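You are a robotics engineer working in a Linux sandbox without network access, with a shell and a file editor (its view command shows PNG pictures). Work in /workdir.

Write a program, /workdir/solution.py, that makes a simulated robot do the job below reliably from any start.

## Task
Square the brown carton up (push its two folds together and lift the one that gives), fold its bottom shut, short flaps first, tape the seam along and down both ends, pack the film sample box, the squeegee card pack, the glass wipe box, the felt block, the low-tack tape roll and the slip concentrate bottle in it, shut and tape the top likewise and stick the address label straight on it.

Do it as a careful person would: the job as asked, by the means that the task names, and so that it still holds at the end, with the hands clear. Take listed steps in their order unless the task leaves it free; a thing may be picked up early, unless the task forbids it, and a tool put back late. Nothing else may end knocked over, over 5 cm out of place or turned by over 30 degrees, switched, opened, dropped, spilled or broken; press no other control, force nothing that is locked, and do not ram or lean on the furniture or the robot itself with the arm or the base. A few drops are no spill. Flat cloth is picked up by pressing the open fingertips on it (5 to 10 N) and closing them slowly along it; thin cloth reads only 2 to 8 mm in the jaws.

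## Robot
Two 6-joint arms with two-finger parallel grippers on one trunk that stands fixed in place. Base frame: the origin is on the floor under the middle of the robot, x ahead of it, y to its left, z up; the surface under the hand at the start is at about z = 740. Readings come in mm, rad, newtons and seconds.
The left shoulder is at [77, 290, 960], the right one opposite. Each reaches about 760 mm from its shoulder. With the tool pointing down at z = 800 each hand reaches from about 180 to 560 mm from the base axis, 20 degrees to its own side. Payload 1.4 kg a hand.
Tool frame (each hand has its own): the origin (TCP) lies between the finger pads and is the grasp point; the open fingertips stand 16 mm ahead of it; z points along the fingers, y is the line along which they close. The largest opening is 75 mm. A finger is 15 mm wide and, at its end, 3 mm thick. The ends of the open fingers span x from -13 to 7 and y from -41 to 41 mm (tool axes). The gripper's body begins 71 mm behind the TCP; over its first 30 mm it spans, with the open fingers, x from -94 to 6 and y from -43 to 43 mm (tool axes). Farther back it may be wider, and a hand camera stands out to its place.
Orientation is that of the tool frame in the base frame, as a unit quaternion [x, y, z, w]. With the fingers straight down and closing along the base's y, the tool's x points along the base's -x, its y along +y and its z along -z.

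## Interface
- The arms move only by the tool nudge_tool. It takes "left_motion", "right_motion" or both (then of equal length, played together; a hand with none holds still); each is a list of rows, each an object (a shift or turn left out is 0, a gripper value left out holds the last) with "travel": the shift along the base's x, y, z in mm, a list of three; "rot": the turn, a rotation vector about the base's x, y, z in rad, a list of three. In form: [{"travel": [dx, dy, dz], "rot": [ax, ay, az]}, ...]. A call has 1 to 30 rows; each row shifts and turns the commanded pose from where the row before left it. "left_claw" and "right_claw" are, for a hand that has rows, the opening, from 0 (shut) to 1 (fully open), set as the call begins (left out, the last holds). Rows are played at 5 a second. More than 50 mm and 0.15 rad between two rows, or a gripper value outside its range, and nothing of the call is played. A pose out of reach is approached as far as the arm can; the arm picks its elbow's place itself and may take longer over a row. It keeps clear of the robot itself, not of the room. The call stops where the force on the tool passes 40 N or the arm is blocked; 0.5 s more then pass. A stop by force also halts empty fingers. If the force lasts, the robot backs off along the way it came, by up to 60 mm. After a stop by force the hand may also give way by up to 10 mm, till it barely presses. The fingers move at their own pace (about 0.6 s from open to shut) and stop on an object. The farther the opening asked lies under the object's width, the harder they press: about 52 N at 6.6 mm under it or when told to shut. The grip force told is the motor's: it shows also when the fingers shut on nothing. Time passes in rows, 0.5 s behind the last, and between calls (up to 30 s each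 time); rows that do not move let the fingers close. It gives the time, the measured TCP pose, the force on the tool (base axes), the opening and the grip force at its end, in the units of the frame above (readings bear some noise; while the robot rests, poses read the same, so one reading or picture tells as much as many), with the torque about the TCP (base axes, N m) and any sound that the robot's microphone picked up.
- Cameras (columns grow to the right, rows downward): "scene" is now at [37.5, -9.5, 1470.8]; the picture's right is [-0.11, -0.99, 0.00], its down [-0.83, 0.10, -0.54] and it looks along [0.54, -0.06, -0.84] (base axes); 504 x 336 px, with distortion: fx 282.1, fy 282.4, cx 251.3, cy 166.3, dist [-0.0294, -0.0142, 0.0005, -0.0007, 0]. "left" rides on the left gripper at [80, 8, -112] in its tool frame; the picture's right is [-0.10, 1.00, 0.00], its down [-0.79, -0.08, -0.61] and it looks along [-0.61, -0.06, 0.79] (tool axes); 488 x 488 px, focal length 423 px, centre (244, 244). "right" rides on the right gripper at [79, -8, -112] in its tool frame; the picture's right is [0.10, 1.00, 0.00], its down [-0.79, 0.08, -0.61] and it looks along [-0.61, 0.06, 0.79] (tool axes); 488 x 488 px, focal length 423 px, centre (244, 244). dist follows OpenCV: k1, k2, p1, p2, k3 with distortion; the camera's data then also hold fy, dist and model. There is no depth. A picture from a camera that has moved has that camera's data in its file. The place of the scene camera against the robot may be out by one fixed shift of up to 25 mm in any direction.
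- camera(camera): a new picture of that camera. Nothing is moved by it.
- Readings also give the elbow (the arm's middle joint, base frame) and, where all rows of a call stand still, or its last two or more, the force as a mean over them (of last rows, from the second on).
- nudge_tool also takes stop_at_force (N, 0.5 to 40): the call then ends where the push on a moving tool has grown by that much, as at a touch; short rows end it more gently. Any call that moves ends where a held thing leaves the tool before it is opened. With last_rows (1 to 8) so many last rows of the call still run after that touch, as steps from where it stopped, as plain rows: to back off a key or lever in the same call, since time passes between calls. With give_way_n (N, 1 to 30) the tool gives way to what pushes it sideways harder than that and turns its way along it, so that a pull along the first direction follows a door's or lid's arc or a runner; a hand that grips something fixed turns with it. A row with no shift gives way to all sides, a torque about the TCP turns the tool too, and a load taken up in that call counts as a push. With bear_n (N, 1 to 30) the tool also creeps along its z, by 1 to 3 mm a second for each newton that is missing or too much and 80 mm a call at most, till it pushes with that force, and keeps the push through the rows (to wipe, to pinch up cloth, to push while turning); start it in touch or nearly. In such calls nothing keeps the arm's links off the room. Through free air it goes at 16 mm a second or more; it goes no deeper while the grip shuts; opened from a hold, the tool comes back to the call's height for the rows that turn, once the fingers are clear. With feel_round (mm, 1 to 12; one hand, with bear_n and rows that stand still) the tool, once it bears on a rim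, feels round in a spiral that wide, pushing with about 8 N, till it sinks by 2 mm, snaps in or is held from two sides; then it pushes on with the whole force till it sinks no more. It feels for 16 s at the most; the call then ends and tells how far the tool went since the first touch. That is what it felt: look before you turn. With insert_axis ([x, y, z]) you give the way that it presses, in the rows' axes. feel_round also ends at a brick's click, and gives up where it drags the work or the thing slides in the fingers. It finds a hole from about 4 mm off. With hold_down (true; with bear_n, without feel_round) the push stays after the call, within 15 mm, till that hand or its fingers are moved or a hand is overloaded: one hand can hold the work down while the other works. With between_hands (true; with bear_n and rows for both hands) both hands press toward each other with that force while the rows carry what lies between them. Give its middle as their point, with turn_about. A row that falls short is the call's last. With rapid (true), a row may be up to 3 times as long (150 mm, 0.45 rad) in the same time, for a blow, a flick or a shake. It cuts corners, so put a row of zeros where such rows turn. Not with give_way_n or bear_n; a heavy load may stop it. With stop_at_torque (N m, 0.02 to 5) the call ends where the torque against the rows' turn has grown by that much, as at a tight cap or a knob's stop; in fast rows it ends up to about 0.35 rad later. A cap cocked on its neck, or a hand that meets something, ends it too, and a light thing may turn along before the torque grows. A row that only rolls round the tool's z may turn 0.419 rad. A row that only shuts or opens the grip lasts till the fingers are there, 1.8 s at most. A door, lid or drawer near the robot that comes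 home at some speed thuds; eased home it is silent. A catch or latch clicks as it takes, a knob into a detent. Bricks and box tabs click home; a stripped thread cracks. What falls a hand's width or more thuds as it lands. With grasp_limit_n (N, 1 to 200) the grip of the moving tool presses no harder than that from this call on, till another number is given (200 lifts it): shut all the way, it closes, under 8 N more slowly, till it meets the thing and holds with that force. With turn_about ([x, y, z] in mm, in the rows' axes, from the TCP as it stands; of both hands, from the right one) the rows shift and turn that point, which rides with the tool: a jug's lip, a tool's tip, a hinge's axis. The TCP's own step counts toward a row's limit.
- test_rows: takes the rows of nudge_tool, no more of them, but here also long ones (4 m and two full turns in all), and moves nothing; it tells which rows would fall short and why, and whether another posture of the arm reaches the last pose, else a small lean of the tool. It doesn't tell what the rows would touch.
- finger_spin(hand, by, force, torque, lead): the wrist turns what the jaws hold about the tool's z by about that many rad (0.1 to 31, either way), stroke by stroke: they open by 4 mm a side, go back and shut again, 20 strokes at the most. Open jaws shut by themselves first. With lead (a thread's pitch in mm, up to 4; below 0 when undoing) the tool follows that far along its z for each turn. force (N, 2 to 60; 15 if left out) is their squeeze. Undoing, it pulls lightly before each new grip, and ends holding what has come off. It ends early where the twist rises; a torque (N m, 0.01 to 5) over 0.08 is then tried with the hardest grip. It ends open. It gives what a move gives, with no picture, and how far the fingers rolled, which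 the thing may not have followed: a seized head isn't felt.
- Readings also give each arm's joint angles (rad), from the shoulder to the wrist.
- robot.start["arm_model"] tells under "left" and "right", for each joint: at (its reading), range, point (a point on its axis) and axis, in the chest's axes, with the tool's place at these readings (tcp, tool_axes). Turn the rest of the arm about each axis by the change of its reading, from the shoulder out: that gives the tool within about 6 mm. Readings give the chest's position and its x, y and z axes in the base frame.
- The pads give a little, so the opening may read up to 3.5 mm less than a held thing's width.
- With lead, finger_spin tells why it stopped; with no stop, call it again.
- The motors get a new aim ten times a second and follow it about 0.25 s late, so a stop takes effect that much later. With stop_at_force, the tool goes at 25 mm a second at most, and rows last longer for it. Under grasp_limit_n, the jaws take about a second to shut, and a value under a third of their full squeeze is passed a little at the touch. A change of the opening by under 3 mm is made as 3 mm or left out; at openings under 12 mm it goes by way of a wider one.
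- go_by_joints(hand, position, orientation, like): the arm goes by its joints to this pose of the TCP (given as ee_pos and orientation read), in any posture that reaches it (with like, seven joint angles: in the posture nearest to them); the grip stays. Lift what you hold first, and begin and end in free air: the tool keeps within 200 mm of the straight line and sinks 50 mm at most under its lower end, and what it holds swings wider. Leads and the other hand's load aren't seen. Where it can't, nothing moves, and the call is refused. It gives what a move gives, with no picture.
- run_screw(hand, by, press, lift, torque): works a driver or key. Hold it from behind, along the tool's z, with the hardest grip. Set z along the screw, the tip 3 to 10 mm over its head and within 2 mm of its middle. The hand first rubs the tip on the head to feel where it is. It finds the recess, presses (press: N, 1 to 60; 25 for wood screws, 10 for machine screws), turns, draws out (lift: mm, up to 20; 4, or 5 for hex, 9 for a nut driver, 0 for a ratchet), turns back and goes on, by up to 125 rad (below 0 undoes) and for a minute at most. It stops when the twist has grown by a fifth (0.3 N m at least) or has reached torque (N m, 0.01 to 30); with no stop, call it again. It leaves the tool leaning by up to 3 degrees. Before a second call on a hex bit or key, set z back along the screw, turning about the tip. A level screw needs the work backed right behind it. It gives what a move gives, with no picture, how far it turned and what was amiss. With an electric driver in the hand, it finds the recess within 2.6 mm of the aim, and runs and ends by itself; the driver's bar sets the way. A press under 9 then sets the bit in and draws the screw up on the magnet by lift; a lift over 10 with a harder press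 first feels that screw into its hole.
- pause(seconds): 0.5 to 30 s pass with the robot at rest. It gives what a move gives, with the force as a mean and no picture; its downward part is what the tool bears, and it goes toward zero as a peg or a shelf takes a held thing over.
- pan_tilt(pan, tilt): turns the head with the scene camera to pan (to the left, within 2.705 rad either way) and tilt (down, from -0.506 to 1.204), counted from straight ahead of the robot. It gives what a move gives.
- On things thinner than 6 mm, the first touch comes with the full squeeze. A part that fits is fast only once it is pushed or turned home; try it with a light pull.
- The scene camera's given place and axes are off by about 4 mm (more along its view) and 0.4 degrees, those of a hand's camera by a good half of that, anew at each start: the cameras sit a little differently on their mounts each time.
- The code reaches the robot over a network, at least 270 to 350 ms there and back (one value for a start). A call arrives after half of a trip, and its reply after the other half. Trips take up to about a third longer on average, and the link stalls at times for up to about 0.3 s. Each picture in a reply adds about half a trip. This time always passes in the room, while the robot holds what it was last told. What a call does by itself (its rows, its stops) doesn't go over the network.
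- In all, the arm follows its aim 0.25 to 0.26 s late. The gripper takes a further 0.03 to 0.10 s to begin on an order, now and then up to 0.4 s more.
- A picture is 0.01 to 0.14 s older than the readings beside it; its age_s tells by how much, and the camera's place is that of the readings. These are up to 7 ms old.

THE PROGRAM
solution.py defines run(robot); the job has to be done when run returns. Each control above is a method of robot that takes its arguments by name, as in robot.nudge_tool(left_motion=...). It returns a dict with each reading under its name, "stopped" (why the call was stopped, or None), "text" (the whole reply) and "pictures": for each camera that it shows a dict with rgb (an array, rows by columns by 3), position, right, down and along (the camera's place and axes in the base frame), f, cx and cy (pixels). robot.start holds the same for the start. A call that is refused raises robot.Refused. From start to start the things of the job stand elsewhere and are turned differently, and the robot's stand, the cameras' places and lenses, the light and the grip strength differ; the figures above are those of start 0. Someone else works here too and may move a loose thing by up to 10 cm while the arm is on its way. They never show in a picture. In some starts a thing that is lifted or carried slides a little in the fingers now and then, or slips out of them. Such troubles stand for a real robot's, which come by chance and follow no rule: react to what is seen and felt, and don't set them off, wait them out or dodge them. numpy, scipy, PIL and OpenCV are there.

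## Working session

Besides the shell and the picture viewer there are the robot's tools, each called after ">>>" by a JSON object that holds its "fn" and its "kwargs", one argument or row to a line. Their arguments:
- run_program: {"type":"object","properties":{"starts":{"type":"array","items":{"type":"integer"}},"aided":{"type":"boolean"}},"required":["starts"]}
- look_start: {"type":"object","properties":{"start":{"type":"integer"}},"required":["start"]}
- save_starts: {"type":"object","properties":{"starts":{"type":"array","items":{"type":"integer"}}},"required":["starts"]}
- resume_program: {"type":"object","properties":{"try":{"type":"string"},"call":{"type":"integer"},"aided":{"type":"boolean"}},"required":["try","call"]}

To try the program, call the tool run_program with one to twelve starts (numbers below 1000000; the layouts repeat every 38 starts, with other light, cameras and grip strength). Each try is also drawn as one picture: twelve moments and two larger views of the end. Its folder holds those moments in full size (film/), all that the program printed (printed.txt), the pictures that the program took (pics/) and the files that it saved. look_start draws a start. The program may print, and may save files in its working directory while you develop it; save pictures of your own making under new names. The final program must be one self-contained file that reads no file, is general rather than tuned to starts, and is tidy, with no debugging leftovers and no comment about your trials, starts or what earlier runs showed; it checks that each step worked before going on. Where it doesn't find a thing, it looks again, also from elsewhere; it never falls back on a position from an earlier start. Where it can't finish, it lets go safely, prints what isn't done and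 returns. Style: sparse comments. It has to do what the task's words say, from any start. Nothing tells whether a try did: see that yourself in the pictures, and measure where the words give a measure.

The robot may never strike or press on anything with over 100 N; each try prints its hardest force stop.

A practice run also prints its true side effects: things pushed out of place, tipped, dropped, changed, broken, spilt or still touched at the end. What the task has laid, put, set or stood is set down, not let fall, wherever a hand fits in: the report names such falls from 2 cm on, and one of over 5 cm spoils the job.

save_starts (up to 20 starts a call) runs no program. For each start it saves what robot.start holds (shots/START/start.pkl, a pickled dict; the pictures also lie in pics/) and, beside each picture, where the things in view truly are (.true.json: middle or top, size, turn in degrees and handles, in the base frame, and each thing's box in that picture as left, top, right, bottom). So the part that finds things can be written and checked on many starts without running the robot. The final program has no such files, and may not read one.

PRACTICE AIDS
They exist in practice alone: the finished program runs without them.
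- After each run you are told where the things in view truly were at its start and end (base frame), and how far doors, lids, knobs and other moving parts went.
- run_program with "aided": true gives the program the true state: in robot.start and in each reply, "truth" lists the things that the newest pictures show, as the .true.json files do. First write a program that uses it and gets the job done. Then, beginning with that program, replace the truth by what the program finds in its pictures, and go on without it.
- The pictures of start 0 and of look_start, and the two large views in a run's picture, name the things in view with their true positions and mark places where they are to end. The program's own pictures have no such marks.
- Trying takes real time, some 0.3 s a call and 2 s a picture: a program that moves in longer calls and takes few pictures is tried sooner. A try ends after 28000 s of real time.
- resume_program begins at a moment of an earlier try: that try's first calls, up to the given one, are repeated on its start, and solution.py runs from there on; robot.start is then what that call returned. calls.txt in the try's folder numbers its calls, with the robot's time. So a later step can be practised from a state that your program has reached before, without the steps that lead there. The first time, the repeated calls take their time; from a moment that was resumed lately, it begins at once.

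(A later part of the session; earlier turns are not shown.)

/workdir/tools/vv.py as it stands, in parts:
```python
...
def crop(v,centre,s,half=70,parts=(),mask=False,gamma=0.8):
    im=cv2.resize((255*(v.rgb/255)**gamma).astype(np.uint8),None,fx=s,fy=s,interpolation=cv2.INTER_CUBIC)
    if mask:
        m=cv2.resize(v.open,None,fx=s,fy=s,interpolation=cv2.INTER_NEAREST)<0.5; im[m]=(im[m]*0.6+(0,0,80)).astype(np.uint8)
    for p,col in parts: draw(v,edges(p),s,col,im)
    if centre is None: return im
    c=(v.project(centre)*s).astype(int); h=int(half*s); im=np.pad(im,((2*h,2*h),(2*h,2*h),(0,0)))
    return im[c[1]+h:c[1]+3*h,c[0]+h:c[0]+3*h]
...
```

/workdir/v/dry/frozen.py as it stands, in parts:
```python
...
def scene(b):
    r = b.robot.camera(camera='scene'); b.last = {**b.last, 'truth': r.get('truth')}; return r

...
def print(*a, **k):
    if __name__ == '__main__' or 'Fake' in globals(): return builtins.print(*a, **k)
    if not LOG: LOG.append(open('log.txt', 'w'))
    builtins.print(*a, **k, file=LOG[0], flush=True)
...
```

```bash
cd /workdir; cat > /tmp/m.py <<'E'
import sys,glob,os
from PIL import Image, ImageDraw
d,lo,hi,out=sys.argv[1],int(sys.argv[2]),int(sys.argv[3]),sys.argv[4]
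cams=sys.argv[5].split(',')
fs=sorted([f for f in glob.glob(f'runs/{d}/pics/*.png') if lo<=int(os.path.basename(f).split('_')[0])<=hi and any(c in os.path.basename(f) for c in cams)],key=lambda f:int(os.path.basename(f).split('_')[0]))[:12]
W=Image.new('RGB',(4*400,((len(fs)+3)//4)*400))
for i,f in enumerate(fs):
    im=Image.open(f).convert('RGB'); im.thumbnail((400,400)); ImageDraw.Draw(im).text((3,3),os.path.basename(f),fill='yellow'); W.paste(im,(i%4*400,i//4*400))
W.save(out)
E
ls runs/106_start239/pics | grep png | sort -n | awk -F_ '$1>730 && $1<900' | tr '\n' ' '; echo; ls runs/106_start226/pics | grep png | sort -n | awk -F_ '$1>660 && $1<860' | tr '\n' ' '; echo;  ls runs/106_start233/pics | grep png | sort -n | awk -F_ '$1>235' | tr '\n' ' '; sed -n 240,285p runs/106_start233/calls.txt | tr '\n' ';'
python3 /tmp/m.py 106_start239 770 900 v/a.png left,right; python3 /tmp/m.py 106_start226 695 860 v/b.png left,right; python3 /tmp/m.py 106_start233 240 280 v/c.png scene,left,right; sed -n '/def fold_long/,$p' src/fold.py
```

```text
733_scene.png 734_scene.png 735_scene.png 736_scene.png 739_right.png 743_right.png 747_scene.png 748_right.png 753_scene.png 813_scene.png 818_right.png 831_right.png 833_scene.png 834_scene.png 839_right.png 852_left.png 855_scene.png 856_scene.png 861_right.png 873_left.png 875_scene.png 876_scene.png 878_right.png 889_left.png 891_scene.png 892_scene.png 897_right.png 
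665_right.png 669_scene.png 670_right.png 677_scene.png 728_scene.png 731_right.png 742_right.png 744_scene.png 745_scene.png 747_scene.png 759_scene.png 761_right.png 771_left.png 773_scene.png 783_scene.png 784_scene.png 790_right.png 793_scene.png 794_scene.png 797_right.png 802_right.png 807_right.png 812_right.png 817_right.png 822_right.png 828_left.png 833_right.png 838_left.png 843_left.png 848_left.png 853_left.png 859_left.png 
237_scene.png 239_scene.png 249_scene.png 251_scene.png 261_scene.png 263_scene.png 274_scene.png 276_scene.png 289_scene.png 295_scene.png 296_scene.png 298_scene.png 299_scene.png 300_scene.png 304_scene.png 305_scene.png 306_scene.png 307_scene.png 308_scene.png 312_scene.png 313_scene.png 314_scene.png 315_scene.png 316_scene.png 320_scene.png 321_scene.png 322_scene.png 323_scene.png 324_scene.png 328_scene.png 329_scene.png 330_scene.png 331_scene.png 332_scene.png 240 561.2 s nudge_tool;241 563.3 s nudge_tool;242 569.1 s pause;243 572.0 s nudge_tool;244 576.3 s nudge_tool;245 576.6 s camera;246 584.5 s nudge_tool;247 584.9 s camera;248 587.0 s nudge_tool;249 588.0 s nudge_tool;250 589.1 s nudge_tool;251 590.2 s nudge_tool;252 592.0 s nudge_tool;253 593.2 s nudge_tool;254 594.7 s nudge_tool;255 596.4 s nudge_tool;256 598.3 s nudge_tool;257 600.0 s nudge_tool;258 602.5 s nudge_tool;259 604.6 s nudge_tool;260 604.9 s camera;261 611.0 s nudge_tool;262 612.6 s nudge_tool;263 614.5 s nudge_tool;264 616.4 s nudge_tool;265 620.9 s nudge_tool;266 621.3 s camera;267 621.9 s camera;268 623.7 s nudge_tool;269 624.0 s camera;270 625.0 s camera;271 625.6 s camera;272 631.8 s nudge_tool;273 632.8 s nudge_tool;274 633.9 s nudge_tool;275 634.3 s camera;276 634.9 s camera;277 635.8 s camera;278 636.7 s camera;279 637.4 s camera;280 643.4 s nudge_tool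;281 644.5 s nudge_tool;282 645.6 s nudge_tool;283 646.0 s camera;284 646.5 s camera;285 647.4 s camera;    def fold_long(self, end, short, first, second):
        """Fold both long flaps with the right hand, while the left pins a short flap and then the first long one."""
        b, box = self.bot, self.box
        what = 'fold the long %s flaps' % end
        *_, sweep, steps, pin = self.choose(self.long_ways(first, end, self.pins(short, end, first)), what, -8)
        self.together(left=pin[0], right=sweep[0], claw={'left': 0, 'right': 0})
        if self.stirred():
            return
        self.pin(pin, 3.5)
        passed = self.bear('right', steps, 8.0)
        self.unpin(pin)
        if len(passed) == len(steps):
            box.flaps.update({(first, end): rad(90), (short, end): rad(90)})
            self.survey()
            pin = self.choose(self.long_ways(second, end, self.pins(first, end, second), sweep), what, -8)[-1]
            b.travel(left=pin[0])
            self.pin(pin, 6.5)
            self.ease('right', passed, sweep[0])
            self.survey()
            *_, sweep, steps, _ = self.choose(self.long_ways(second, end, [(25, pin[-1:])]), what, -8)
            b.travel(right=sweep[0])
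            passed = self.bear('right', steps, 8.0)
            if len(passed) == len(steps):
                b.pause(15)
                box.flaps[second, end] = rad(52)
            self.unpin([pin[0], shifted(pin[1], 10 * EZ)])
            box.flaps[first, end] = rad(52)
        self.ease('right', passed, sweep[0])

    def straddles(self, wall, end, depth):
        b, box = self.bot, self.box
        C, rest = box.crease(wall, end), {'carton': [box.flap(w, end) for w in LONG]}
        for h, side, lean in itertools.product(SIDES, (1, -1), range(-45, 46, 5)):
            R = facing((math.sin(rad(lean)), 0, -math.cos(rad(lean))), side * EX)
            poses = [C @ pointed((0.5 * depth * math.tan(rad(lean)), -15, z), R) for z in (65, 20, 0, -depth)]
            score = b.merit(h, poses, skip=['carton', 'arm'], opening=60)
            if score > -10:
                yield min(score, b.merit(h, poses, skip=['arm'], opening=60, instead=rest) + 8) - 0.1 * abs(lean), h, lean, poses

    def break_crease(self, wall, end):
        """With a finger each side of the wall, bend the flap well past level so that it stays down; False if that was not begun."""
        b, box, outward = self.bot, self.box, self.box.crease(wall, end)[:3, 1]
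        h, _, (above, *way) = self.choose(self.straddles(wall, end, 30 if end == 'top' else 36), 'set the %s %s flap' % (wall, end), -8)
        self.alone(h, above, claw={h: 60})
        if self.stirred():
            return False
        b.settle(h, within=2)
        for out in (4, 12):
            touch, level, deep = (shifted(T, out * outward) for T in way)
            b.move(**{h: [touch, level]}, press={h: -7 * EZ}, speed=50)
            self.note('level') #DEV
            if b.error(h)[2] < 15:
                b.move(**{h: deep}, press={h: -6 * EZ}, speed=40)
                self.note('deep') #DEV
            if b.error(h)[2] < 15:
                b.move(**{h: shifted(deep, (6 - out / 2) * outward)}, claw={h: 22}, press={h: -4 * EZ}, least=2, rest=2)
                self.note('squeezed') #DEV
                b.pause(15)
                b.move(**{h: deep}, claw={h: 60}, least=2, rest=1)
                box.flaps[wall, end] = rad(87)
                break
            b.move(**{h: shifted(touch, 15 * EZ)}, press={h: np.zeros(3)}, speed=90)
        else:
            level = b.aim(h)
        b.move(**{h: [level, above]}, press={h: np.zeros(3)}, speed=90)
        return True
```

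View /workdir/v/a.png

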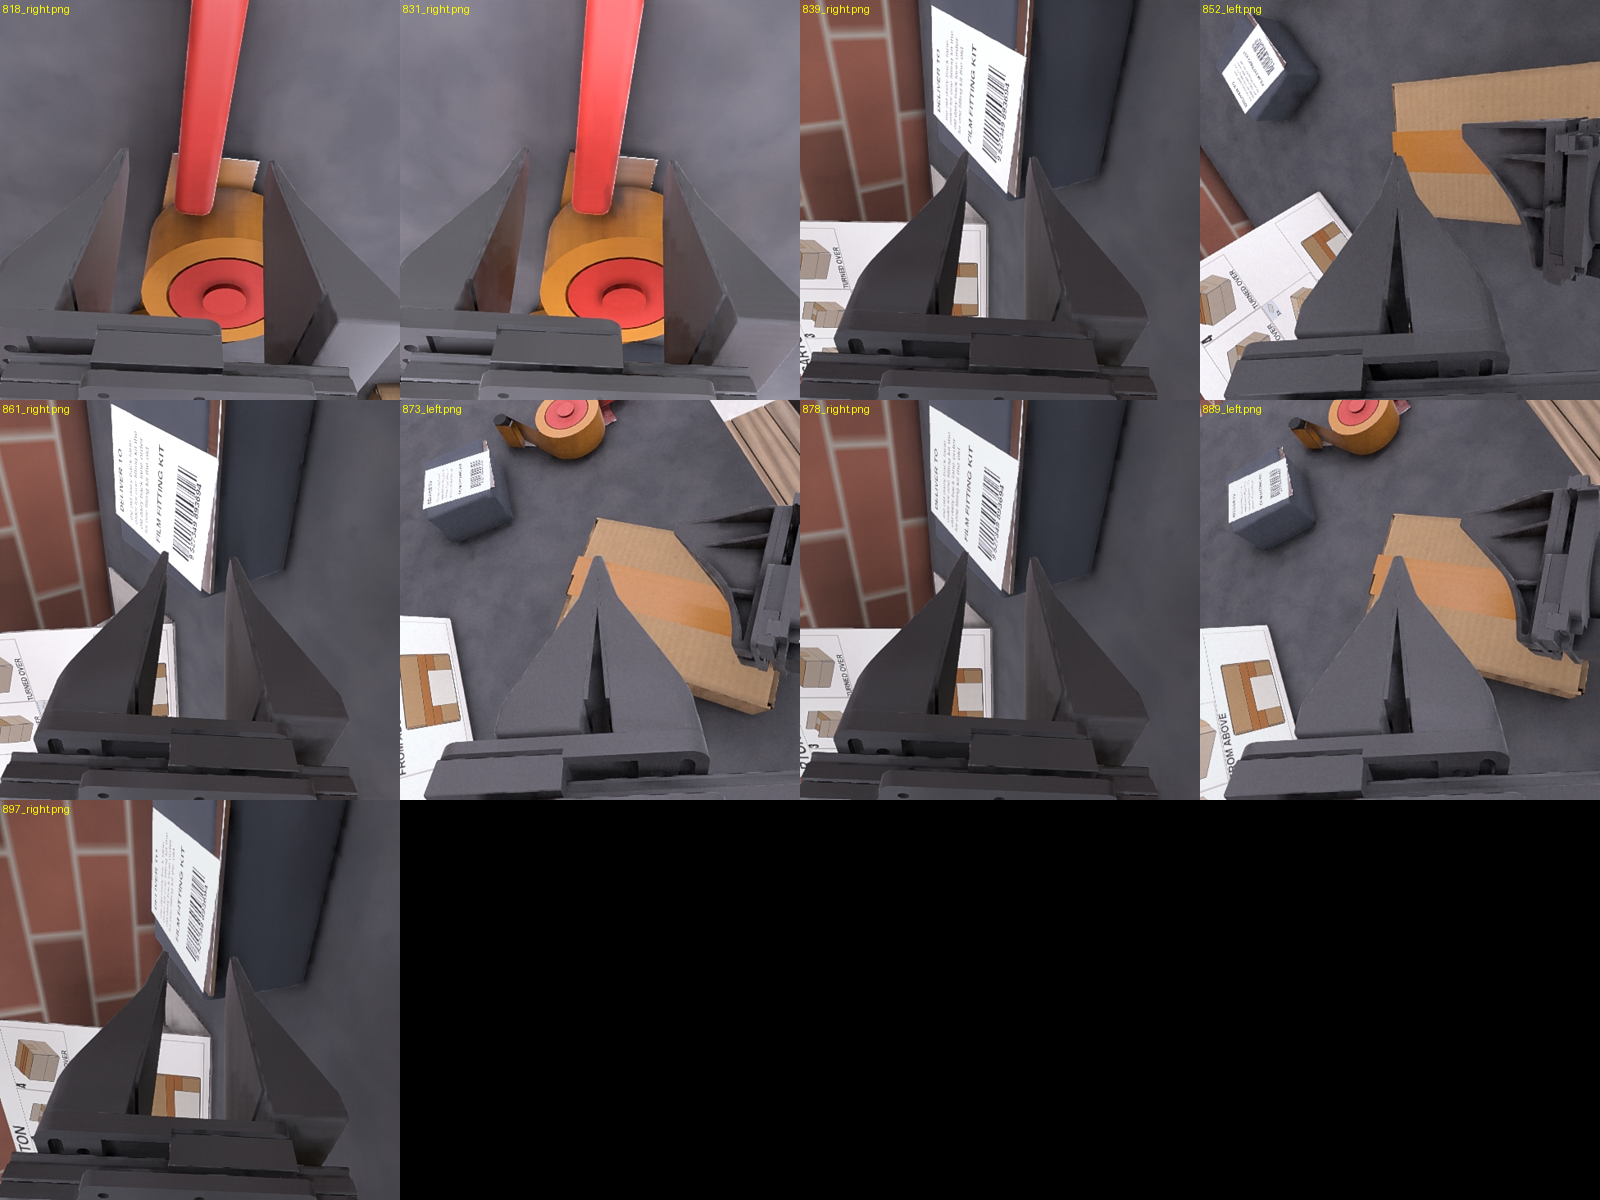

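View /workdir/v/b.png

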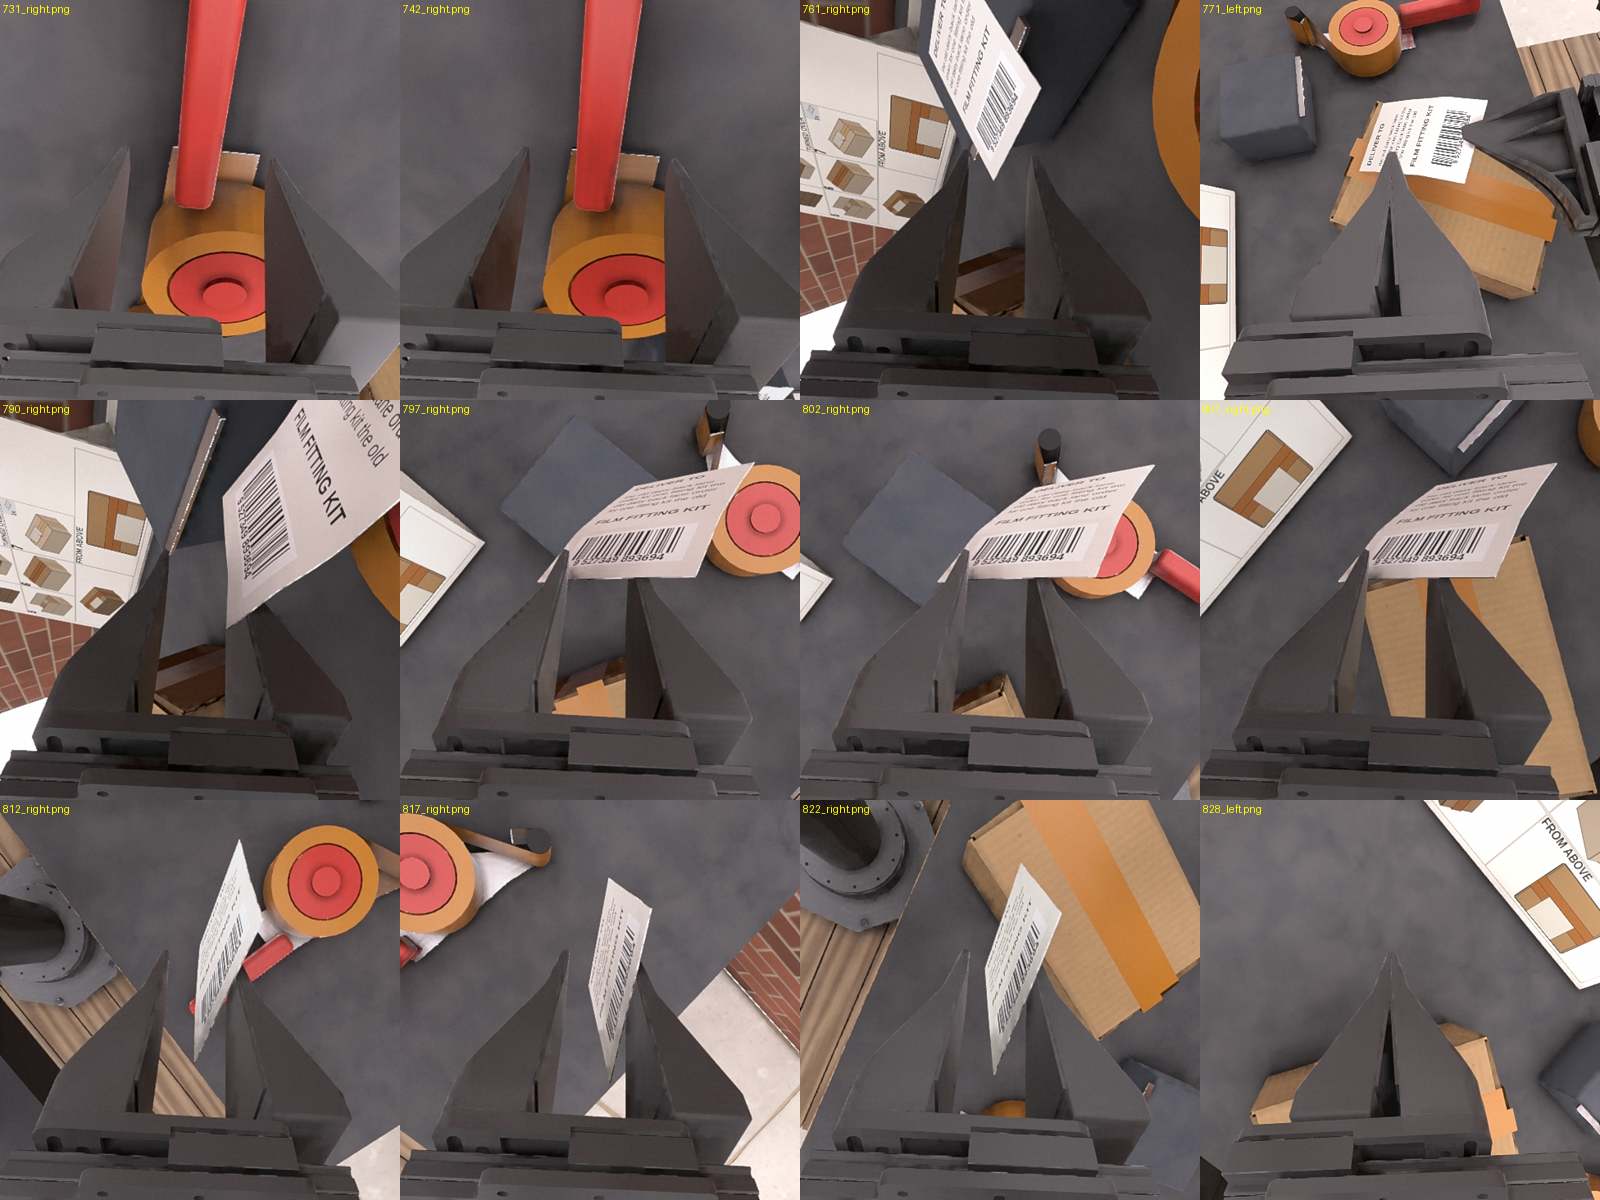

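View /workdir/v/c.png

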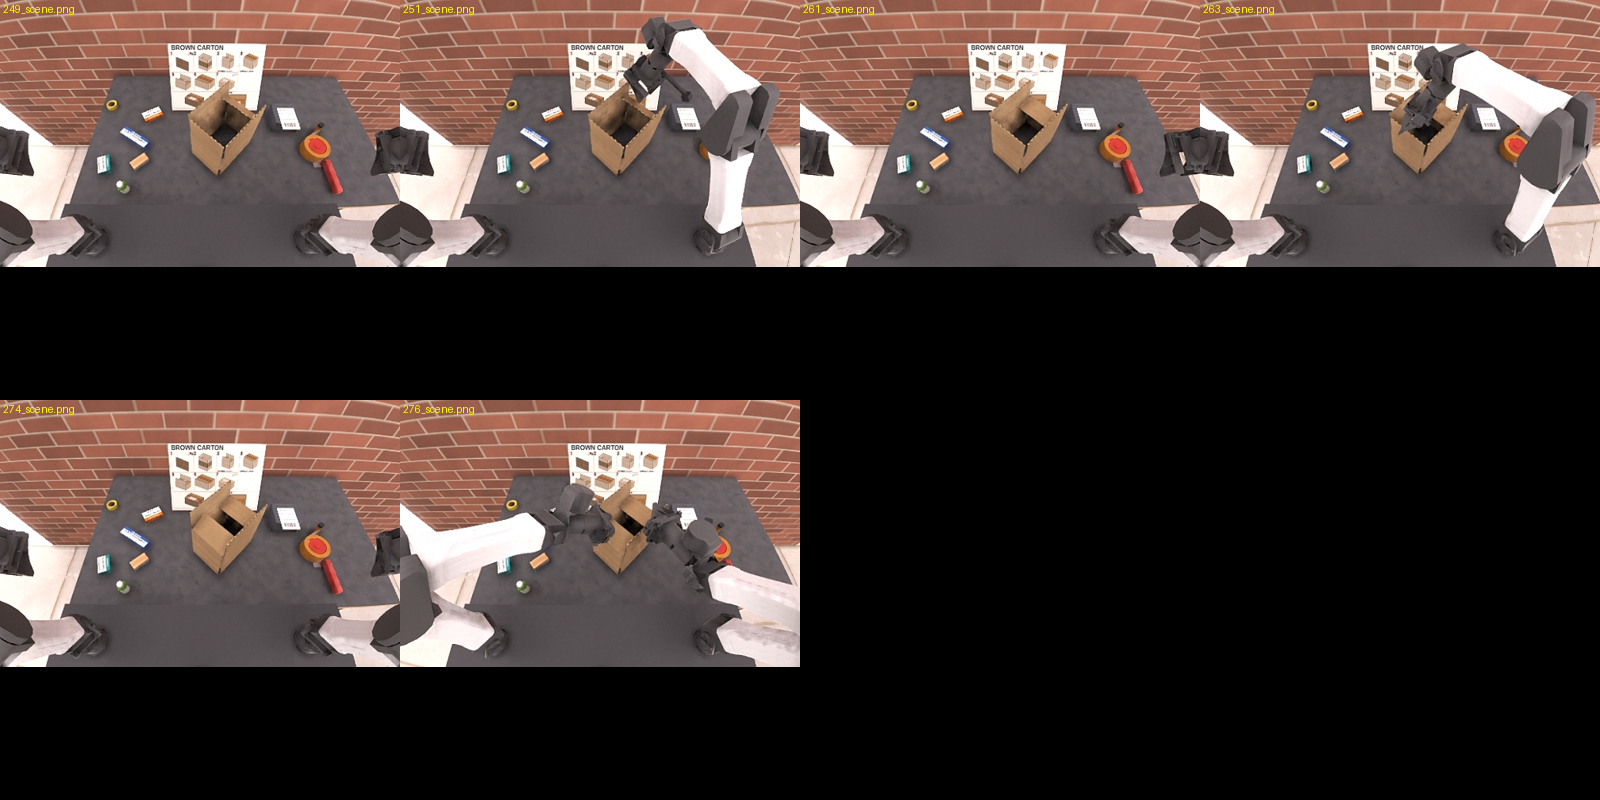

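```bash
cd /workdir; cat > /tmp/n.py <<'E'
import sys
from PIL import Image, ImageDraw
L=[('233','289_scene',(170,30,400,230)),('233','295_scene',(250,100,504,320)),('226','773_scene',(170,60,400,260)),('226','783_scene',(170,60,400,260))]
import glob,os
fs=sorted(glob.glob('runs/106_start239/pics/*scene.png'),key=lambda f:int(os.path.basename(f).split('_')[0]))
ids=[os.path.basename(f)[:-4] for f in fs]; print([i.split('_')[0] for i in ids])
pick=[i for i in ids if 140<int(i.split('_')[0])<400][::4][:14]+ids[-0:0]+['733_scene','833_scene']
W=Image.new('RGB',(1600,400+2*200))
for i,(s,n,b) in enumerate(L):
    im=Image.open(f'runs/106_start{s}/pics/{n}.png').convert('RGB').crop(b).resize((400,350),Image.LANCZOS); ImageDraw.Draw(im).text((3,3),s+' '+n,fill='yellow'); W.paste(im,(i*400,0))
for i,n in enumerate(pick[:16]):
    im=Image.open(f'runs/106_start239/pics/{n}.png').convert('RGB').crop((350,80,450,180)).resize((200,200),Image.LANCZOS); ImageDraw.Draw(im).text((3,3),n,fill='yellow'); W.paste(im,(i%8*200,400+i//8*200))
W.save('v/a.png')
E
python3 /tmp/n.py; sed -n '/def move(/,/def settle/p' src/bot.py | head -90; sed -n '/def travel/,$p' src/bot.py | tail -32; sed -n '/def bear(/,/def pins/p' src/fold.py | head -70
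```

```text
['000', '003', '004', '005', '032', '033', '062', '063', '064', '065', '098', '115', '117', '134', '136', '147', '149', '151', '161', '163', '173', '175', '187', '189', '201', '209', '221', '248', '260', '261', '262', '263', '276', '287', '288', '289', '290', '306', '307', '308', '309', '322', '330', '384', '386', '396', '399', '408', '416', '418', '425', '432', '434', '444', '451', '457', '458', '484', '486', '496', '511', '512', '528', '529', '540', '542', '550', '557', '559', '568', '575', '576', '585', '586', '616', '618', '626', '628', '639', '641', '643', '653', '655', '664', '666', '677', '679', '691', '699', '711', '722', '733', '734', '735', '736', '747', '753', '813', '833', '834', '855', '856', '875', '876', '891', '892', '915', '916', '917', '918', '938', '939', '955', '956', '974', '975', '996', '997', '998', '999', '1019', '1020', '1039', '1040', '1056', '1057', '1082', '1083', '1084', '1085', '1101', '1102', '1116', '1117', '1138', '1139', '1158', '1159', '1160', '1161', '1180', '1181', '1204', '1205', '1224', '1225', '1244', '1245', '1246', '1247', '1263', '1264', '1285', '1286', '1304', '1305']
    def move(self, left=None, right=None, speed=180.0, spin=0.6, claw=None, rest=0, press=None, least=1, **options):
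        """Play lists of poses, both hands in step, with a push for the end or for each pose; returns why it stopped early, or None."""
        paths = {h: [p] if isinstance(p, np.ndarray) else list(p) for h, p in zip(SIDES, (left, right)) if p is not None}
        for h in [*(claw or {}), *(press or {})]:
            paths.setdefault(h, [self.aim(h)])
        tracks, marks = {h: [self.aim(h)] for h in paths}, [0]
        for k in range(max(len(p) for p in paths.values())):
            ends = {h: (tracks[h][-1], p[min(k, len(p) - 1)]) for h, p in paths.items()}
            n = max(max(norm(b[:3, 3] - a[:3, 3]) / speed, norm(rotvec(b @ inv(a))) / spin) for a, b in ends.values())
            n = max(1, math.ceil(5 * n - 1e-6), least)
            marks.append(marks[-1] + n)
            for h, (a, b) in ends.items():
                tracks[h] += [blend(a, b, (i + 1) / n) for i in range(n)]
        for h, t in tracks.items():
            t += [t[-1]] * rest
            worst = min((self.arm[h].joints(T) for T in t), key=lambda a: a[1]) #DEV
            if worst[1] < -0.01: print('  !! margin', h, round(worst[1], 2), [round(float(a), 2) for a in worst[0]]) #DEV
        count = marks[-1] + rest
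        chunk = math.ceil(count / math.ceil(count / self.most_rows))
        for h in tracks:
            pushes = np.vstack([self.arm[h].press, (press or {}).get(h, self.arm[h].press)])
            knots = marks if len(pushes) == len(marks) else [0, marks[-1]]
            tracks[h] = list(zip(tracks[h], np.column_stack([np.interp(range(count + 1), knots, part) for part in pushes.T])))
        for i in range(0, count, chunk):
            stop = self.play({h: t[i:i + chunk + 1] for h, t in tracks.items()}, claw or {}, options)
            if stop:
                return stop
        return None

    def play(self, tracks, claw, options):
        orders = {h: [self.arm[h].sent] + [self.arm[h].order(*step) for step in t[1:]] for h, t in tracks.items()}
        options = {'grasp_limit_n': 200, **options} if claw else options
        while len(next(iter(orders.values()))) > 1:
            fine = {h: o[:1] for h, o in orders.items()}
            for k in range(len(next(iter(orders.values()))) - 1):
                n = max(max(norm(o[k + 1][:3, 3] - o[k][:3, 3]) / 49.5, norm(rotvec(o[k + 1] @ inv(o[k]))) / 0.149) for o in orders.values())
                n = max(1, math.ceil(n))
                for h, o in orders.items():
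                    fine[h] += [blend(o[k], o[k + 1], (i + 1) / n) for i in range(n)]
            call = {h + '_motion': [{'travel': (B[:3, 3] - A[:3, 3]).tolist(), 'rot': rotvec(B @ inv(A)).tolist()}
                                    for A, B in zip(o[:30], o[1:31])] for h, o in fine.items()}
            call.update({h + '_claw': float(np.clip(w / 75.0, 0, 1)) for h, w in claw.items()})
            try:
                self.last = self.robot.nudge_tool(**call, **options)
            except self.robot.Refused as why:
                self.pause(0.5)
                self.last = {**self.last, 'stopped': 'refused: %s' % why}
            for h, w in claw.items():
                self.arm[h].opening = max(w, min(self.width(h), self.arm[h].opening))
            self.heard += ' '.join(re.findall(r'heard: ([^\n]*)', self.last['text']))
            self.log(tracks) #DEV
            stop = self.last['stopped'] or ('out of reach' if 'out of reach' in self.last['text'] else None)
            if not stop and any(norm(self.push(h)) > 18 + norm(self.last[h + '_contact_force']) for h in SIDES):
                stop = 'the push gave way'
            if not stop:
                orders = {h: o[30:] for h, o in fine.items()}
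            elif 'left the tool' in stop:
                lost = [h for h in tracks if self.arm[h].taken and OTHER[h] + ' hand' not in stop]
                if lost:
                    self.arm[lost[0]].release()
                    for h in tracks:
                        self.resync(h)
                    raise Slip('a thing slipped out of the %s hand' % lost[0])
                row = int(re.search(r'row (\d+)', stop)[1])
                orders = {h: [self.reading(h)] + o[min(row, len(o) - 1):] for h, o in fine.items()}
            else:
                for h in SIDES if re.search('blocked|gave way', stop) else tracks:
                    self.resync(h)
                return stop
        return None

    def pause(self, seconds):
        self.last = self.robot.pause(seconds=seconds)

    def resync(self, h):
        arm = self.arm[h]
        arm.sent, arm.way, arm.trim, arm.press = self.reading(h), np.zeros(6), np.zeros(6), np.zeros(3)
        arm.aim = self.at(h)

    def rebase(self, h):
        """In free air: if the hand is not where it was sent, take its orders to have been those that led to where it is."""
        arm = self.arm[h]
        if norm(self.error(h)) > 6:
            print('   rebase', h, self.error(h)) #DEV
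            arm.aim, arm.trim = self.at(h), np.zeros(6)
            arm.order(arm.aim, np.zeros(3))

    def settle(self, *hands, within=1.5, tries=3):
        for clear, order in itertools.product((28, 10, 0), itertools.permutations(goals)):
            ways, other = {}, None
            for h in order:
                blocked = self.gaps(h, ends[h][1], skip=[*self.solids, 'table'], other=other)[0] < -3
                ways[h] = None if blocked else find_way(*ends[h], test(h, other, clear))
                other = ends[h][1]
            if all(ways.values()):
                break
        else:
            raise Trouble('no free way for the %s arm' % ' and '.join(goals))
        paths = {h: self.rows_along(h, ways[h], goals[h], speed) for h in order}
        moves = [{h: path} for h, path in paths.items()]
        if len(paths) == 2:
            n = max(map(len, paths.values()))
            both = {h: p + p[-1:] * (n - len(p)) for h, p in paths.items()}
            gaps = ball_gaps(*[self.arm[h].balls(np.array([self.posture(h, T) for T in p])) for h, p in both.items()])
            if gaps.min() > min(50.0, gaps[0] - 1, gaps[-1] - 1):
                moves = [both]
        for move in moves:
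            stop = self.move(**move, claw={h: w for h, w in claw.items() if h in move}, speed=245, spin=0.745)
            if stop:
                raise Trouble('an arm was stopped on its way: ' + stop)

    def rows_along(self, h, way, goal, speed):
        """Poses a row apart along a joint-space path, easing off at its corners."""
        poses = []
        for a, b in zip(way, way[1:]):
            Ts = [arm_points(h, q)[4] for q in np.linspace(a, b, 9)]
            n = 8 * max(max(norm(B[:3, 3] - A[:3, 3]), 300 * norm(rotvec(B @ inv(A)))) for A, B in zip(Ts, Ts[1:])) / (0.17 * speed)
            steps = np.linspace(0, 1, math.ceil(n + 1e-6) + 1)[1:]
            poses += [arm_points(h, a + (b - a) * t)[4] for t in steps]
        return poses[:-1] + [goal]
    def bear(self, h, steps, force):
        """Bring a flap down under the hand's flank; gives the poses passed, which are all unless it jammed or was missed."""
        b = self.bot
        b.settle(h, within=2.5)
        b.move(**{h: steps[0][0]}, speed=50)
        for begin, end in ((1, 3), (3, 5), (5, 7), (7, 10)):
            b.arm[h].contact = steps[end - 2][1]
            stop = b.move(**{h: [T for T, _, _ in steps[begin:end]]}, press={h: force * steps[end - 1][2]}, speed=35)
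            self.note('press') #DEV
            if stop or not -42 < b.error(h)[2] < 22:
                return [T for T, _, _ in steps[:end - 1]]
        return [T for T, _, _ in steps]

    def ease(self, h, passed, above):
        back = passed[-2:2:-1] + [shifted(passed[min(2, len(passed) - 1)], 15 * EZ), above]
        self.bot.move(**{h: back}, press={h: np.zeros(3)}, speed=90)
        self.bot.arm[h].contact = TIP

    def fold_short(self, wall, end, dwell):
        b = self.bot
        h, *_, sweep, steps = self.choose(self.soles(wall, end, SIDES, [0]), 'fold a short %s flap' % end, -8)
        self.alone(h, sweep[0], claw={h: 0})
        if not self.stirred():
            passed = self.bear(h, steps, 5.5)
            if len(passed) == len(steps):
                b.pause(dwell)
                self.box.flaps[wall, end] = rad(50)
            self.ease(h, passed, sweep[0])

    def long_ways(self, wall, end, pins, besides=()):
        return self.pairs(self.soles(wall, end, ['right'], (-15, -45, -70, -85)), pins, besides)

    def fold_long(self, end, short, first, second):
        """Fold both long flaps with the right hand, while the left pins a short flap and then the first long one."""
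        b, box = self.bot, self.box
        what = 'fold the long %s flaps' % end
        *_, sweep, steps, pin = self.choose(self.long_ways(first, end, self.pins(short, end, first)), what, -8)
        self.together(left=pin[0], right=sweep[0], claw={'left': 0, 'right': 0})
        if self.stirred():
            return
        self.pin(pin, 3.5)
        passed = self.bear('right', steps, 8.0)
        self.unpin(pin)
        if len(passed) == len(steps):
            box.flaps.update({(first, end): rad(90), (short, end): rad(90)})
            self.survey()
            pin = self.choose(self.long_ways(second, end, self.pins(first, end, second), sweep), what, -8)[-1]
            b.travel(left=pin[0])
            self.pin(pin, 6.5)
            self.ease('right', passed, sweep[0])
            self.survey()
            *_, sweep, steps, _ = self.choose(self.long_ways(second, end, [(25, pin[-1:])]), what, -8)
            b.travel(right=sweep[0])
            passed = self.bear('right', steps, 8.0)
            if len(passed) == len(steps):
                b.pause(15)
                box.flaps[second, end] = rad(52)
            self.unpin([pin[0], shifted(pin[1], 10 * EZ)])
            box.flaps[first, end] = rad(52)
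        self.ease('right', passed, sweep[0])

    def straddles(self, wall, end, depth):
        b, box = self.bot, self.box
        C, rest = box.crease(wall, end), {'carton': [box.flap(w, end) for w in LONG]}
        for h, side, lean in itertools.product(SIDES, (1, -1), range(-45, 46, 5)):
            R = facing((math.sin(rad(lean)), 0, -math.cos(rad(lean))), side * EX)
            poses = [C @ pointed((0.5 * depth * math.tan(rad(lean)), -15, z), R) for z in (65, 20, 0, -depth)]
            score = b.merit(h, poses, skip=['carton', 'arm'], opening=60)
            if score > -10:
                yield min(score, b.merit(h, poses, skip=['arm'], opening=60, instead=rest) + 8) - 0.1 * abs(lean), h, lean, poses
```

View /workdir/v/a.png

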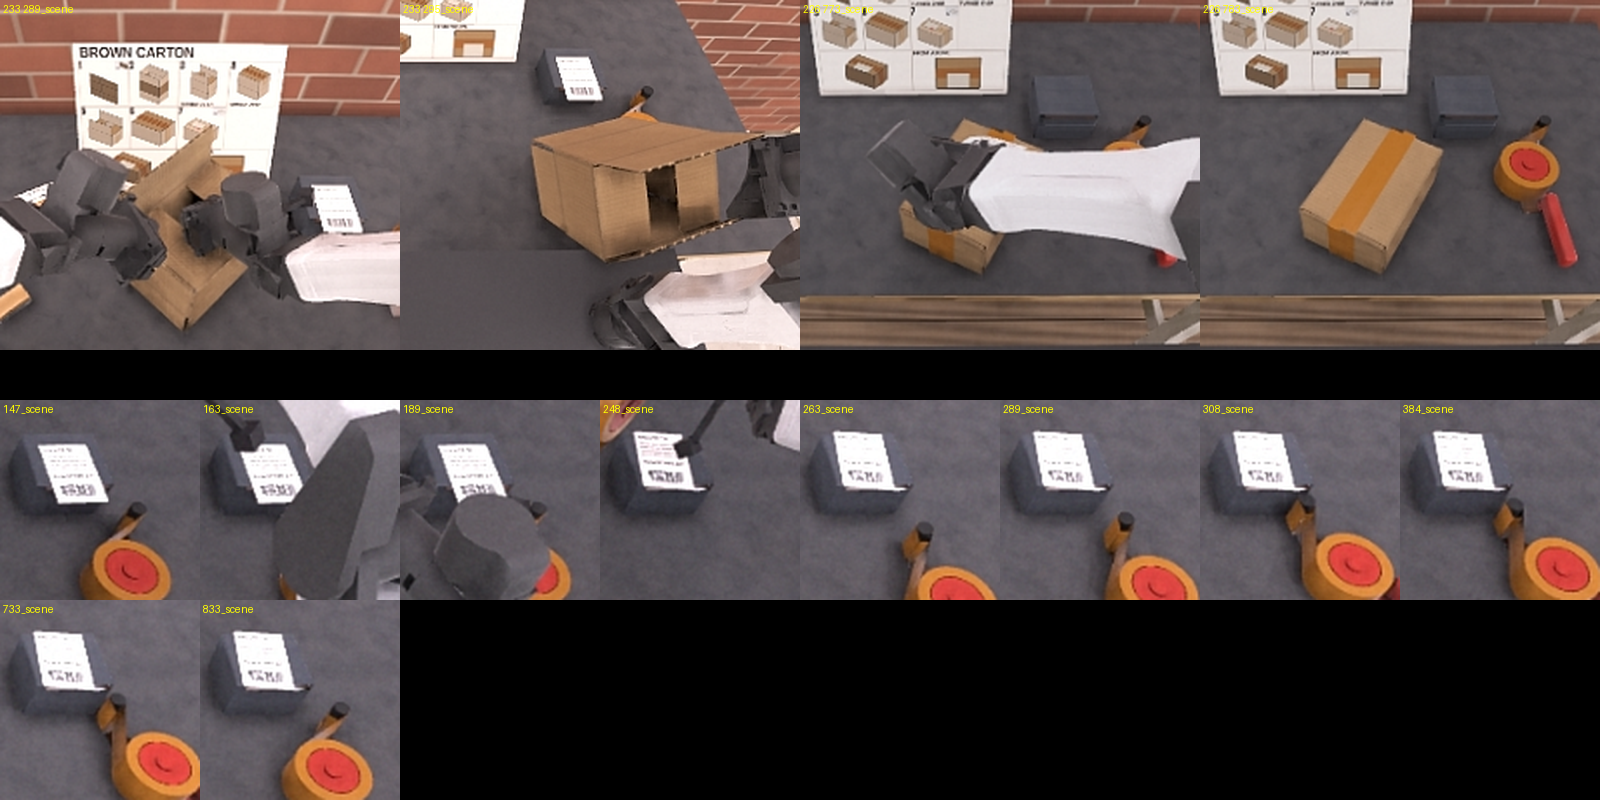

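```bash
cd /workdir; cat > /tmp/n.py <<'E'
import sys,glob,os
from PIL import Image, ImageDraw
fs=sorted(glob.glob('runs/106_start239/pics/*.png'),key=lambda f:int(os.path.basename(f).split('_')[0]))
fs=[f for f in fs if 186<int(os.path.basename(f).split('_')[0])<250]
W=Image.new('RGB',(1600,800))
for i,f in enumerate(fs[:8]):
    im=Image.open(f).convert('RGB')
    if 'scene' in f: im=im.crop((270,40,490,260))
    im=im.resize((400,400),Image.LANCZOS); ImageDraw.Draw(im).text((3,3),os.path.basename(f),fill='yellow'); W.paste(im,(i%4*400,i//4*400))
W.save('v/a.png'); print([os.path.basename(f) for f in fs])
E
python3 /tmp/n.py; sed -n '/def pin(/,/def bear/p' src/fold.py;  sed -n '/    def push(/,/^$/p' src/bot.py; sed -n '/def alone/,/def soles/p' src/fold.py | head -50; grep -n "^CK\|choose" runs/104_start201/log.txt | sed -n '14,34p' | cut -c1-110
```

```text
['187_scene.png', '189_scene.png', '201_scene.png', '209_scene.png', '221_scene.png', '223_right.png', '240_right.png', '244_right.png', '248_scene.png', '249_right.png']
    def pin(self, poses, force):
        b = self.bot
        b.move(left=poses[1], speed=80)
        b.settle('left', within=2)
        b.move(left=poses[2:], press={'left': -force * EZ}, speed=35)
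        self.note('pinned') #DEV

    def unpin(self, poses):
        self.bot.move(left=poses[1::-1], press={'left': np.zeros(3)}, speed=80)

    def bear(self, h, steps, force):
    def push(self, h):
        """The outer force on the tool, from how far the joints stand off their aims."""
        arm = self.arm[h]
        q = solve_arm(h, self.reading(h))[0]
        off = (q - solve_arm(h, arm.sent)[0] + LAG * arm.way) * STIFFNESS - arm.carried(q)
        point = apply(self.at(h), arm.contact)
        J = np.column_stack([torques(h, q, point, e) for e in np.eye(3)])
        noise = LAG * STIFFNESS
        return np.linalg.lstsq(J / noise[:, None], off / noise, rcond=None)[0] - arm.press

    def alone(self, h, T, **how):
        """Bring one hand to T with the other out of its way."""
        b, o = self.bot, OTHER[h]
        near = b.gaps(h, b.posture(h, T), skip=[*b.solids, 'table'])[0] < 90
        b.travel(**{h: T}, **({o: self.aside(o)} if near else {}), **how)

    def together(self, **how):
        try:
            self.bot.travel(**how)
        except Slip:
            raise
        except Trouble:
            self.bot.travel(left=self.aside('left'))
            self.bot.travel(**how)

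    def pinches(self, end, spot):
        """Ways to pinch the upper flap at one end of the lying carton and to stand it on or near a spot."""
        b, box = self.bot, self.box
        wall = max(LONG, key=lambda w: box.crease(w, end)[2, 3])

        def pinch(tilt, slant, along, side):
            return box.crease(wall, end, -tilt) @ pose((along, BOARD / 2, 55), facing((math.sin(slant), 0, -math.cos(slant)), side * EX))

        def way(start, goal):
            inward = -(goal @ inv(box.pose) @ box.crease(wall, end))[:3, 1]
            A, B = shifted(start, 45 * EZ), shifted(goal, 30 * EZ + 25 * inward)
            return [shifted(blend(A, B, t), 45 * math.sin(math.pi * t) * EZ) for t in np.linspace(0, 1, 9)] + [shifted(goal, 12 * EZ + 18 * inward)]
        offsets = np.array([(0, 0, 0), (0, 0, -0.14), (-20, 0, 0), (15, -15, -0.14), (-45, -10, 0), (-70, -40, -0.1)])
        goals = [(0.25 * norm(d * (1, 1, 150)), standing(*(spot + d + (0, 0, half)), end)) for d in offsets for half in (0, math.pi)]
        goals = [(cost, goal.pose) for cost, goal in goals if norm(rotvec(goal.pose @ inv(box.pose))) < 2.1 and self.standing_room(goal, 75) > -20]
        for h, tilt, slant, along, side in itertools.product(SIDES, (15, 25), range(-60, 61, 15), (-40, 0, 40), (1, -1)):
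            grip, held = pinch(rad(tilt), rad(slant), along, side), inv(box.pose) @ pinch(0, rad(slant), along, side)
            ends = [(cost, goal) for cost, goal in goals if solve_arm(h, goal @ held)[1] > 0]
            if not ends or solve_arm(h, grip)[1] < 0:
                continue
            room = min(b.merit(h, [grip], skip=['carton', 'arm']), b.merit(h, [grip @ pose((0, 0, -55))], opening=60, skip=['arm']))
            for cost, goal in ends if room > 0 else []:
                path = [T @ held for T in way(grip @ inv(held), goal)]
                score = min(room, b.merit(h, path + [goal @ held @ pose((0, 0, -40))], skip=['carton', 'arm']))
                yield score - 0.1 * (tilt - 15) - 0.03 * abs(along) - cost, h, tilt, slant, along, grip, held, path, goal

    def stand_up(self, end, spot):
        b, box = self.bot, self.box
        h, tilt, _, _, grip, held, path, goal = self.choose(self.pinches(end, spot), 'stand the carton up', -20)
        arm = b.arm[h]
        astride = shifted(grip, -0.9 * tilt * EZ)
        self.alone(h, astride @ pose((0, 0, -55)), claw={h: 60})
        if self.stirred():
            return
        b.settle(h)
97:CK shut bottom 433s call +197 cpu 66
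98:   choose fold a short bottom flap [4.1, 'right', 0, 160, -30]
105:CK shut bottom 464s call +210 cpu 68
106:   choose fold the long bottom flaps [7.7, -45, -20, 90, 32, -20, 55, -90]
114:   choose fold the long bottom flaps [-0.6, -45, 160, 90, 85, 0, 45, -90]
117:   choose fold the long bottom flaps [0.2, -70, 160, 90]
123:CK shut bottom 544s call +243 cpu 74
124:   choose reach the tape gun [25.0]
125:   choose turn the tape gun [18.5, 35, 390, -490]
131:CK gun bottom 588s call +269 cpu 76
136:CK held 607s call +280 cpu 78
158:   choose hold the carton [17.0, 0, 120, 55, 180]
159:CK side 665s call +305 cpu 78
168:CK down 680s call +313 cpu 79
174:CK fold and tape the bottom 725s call +330 cpu 80
177:   choose lay the carton down [12.2]
184:   choose stand the carton up [17.1, 'left', 25, 30, 0]
192:CK turn it over 775s call +351 cpu 85
200:CK glass wipe box 818s call +374 cpu 87
208:CK low-tack tape roll 862s call +398 cpu 90
216:CK squeegee card pack 905s call +422 cpu 93
```

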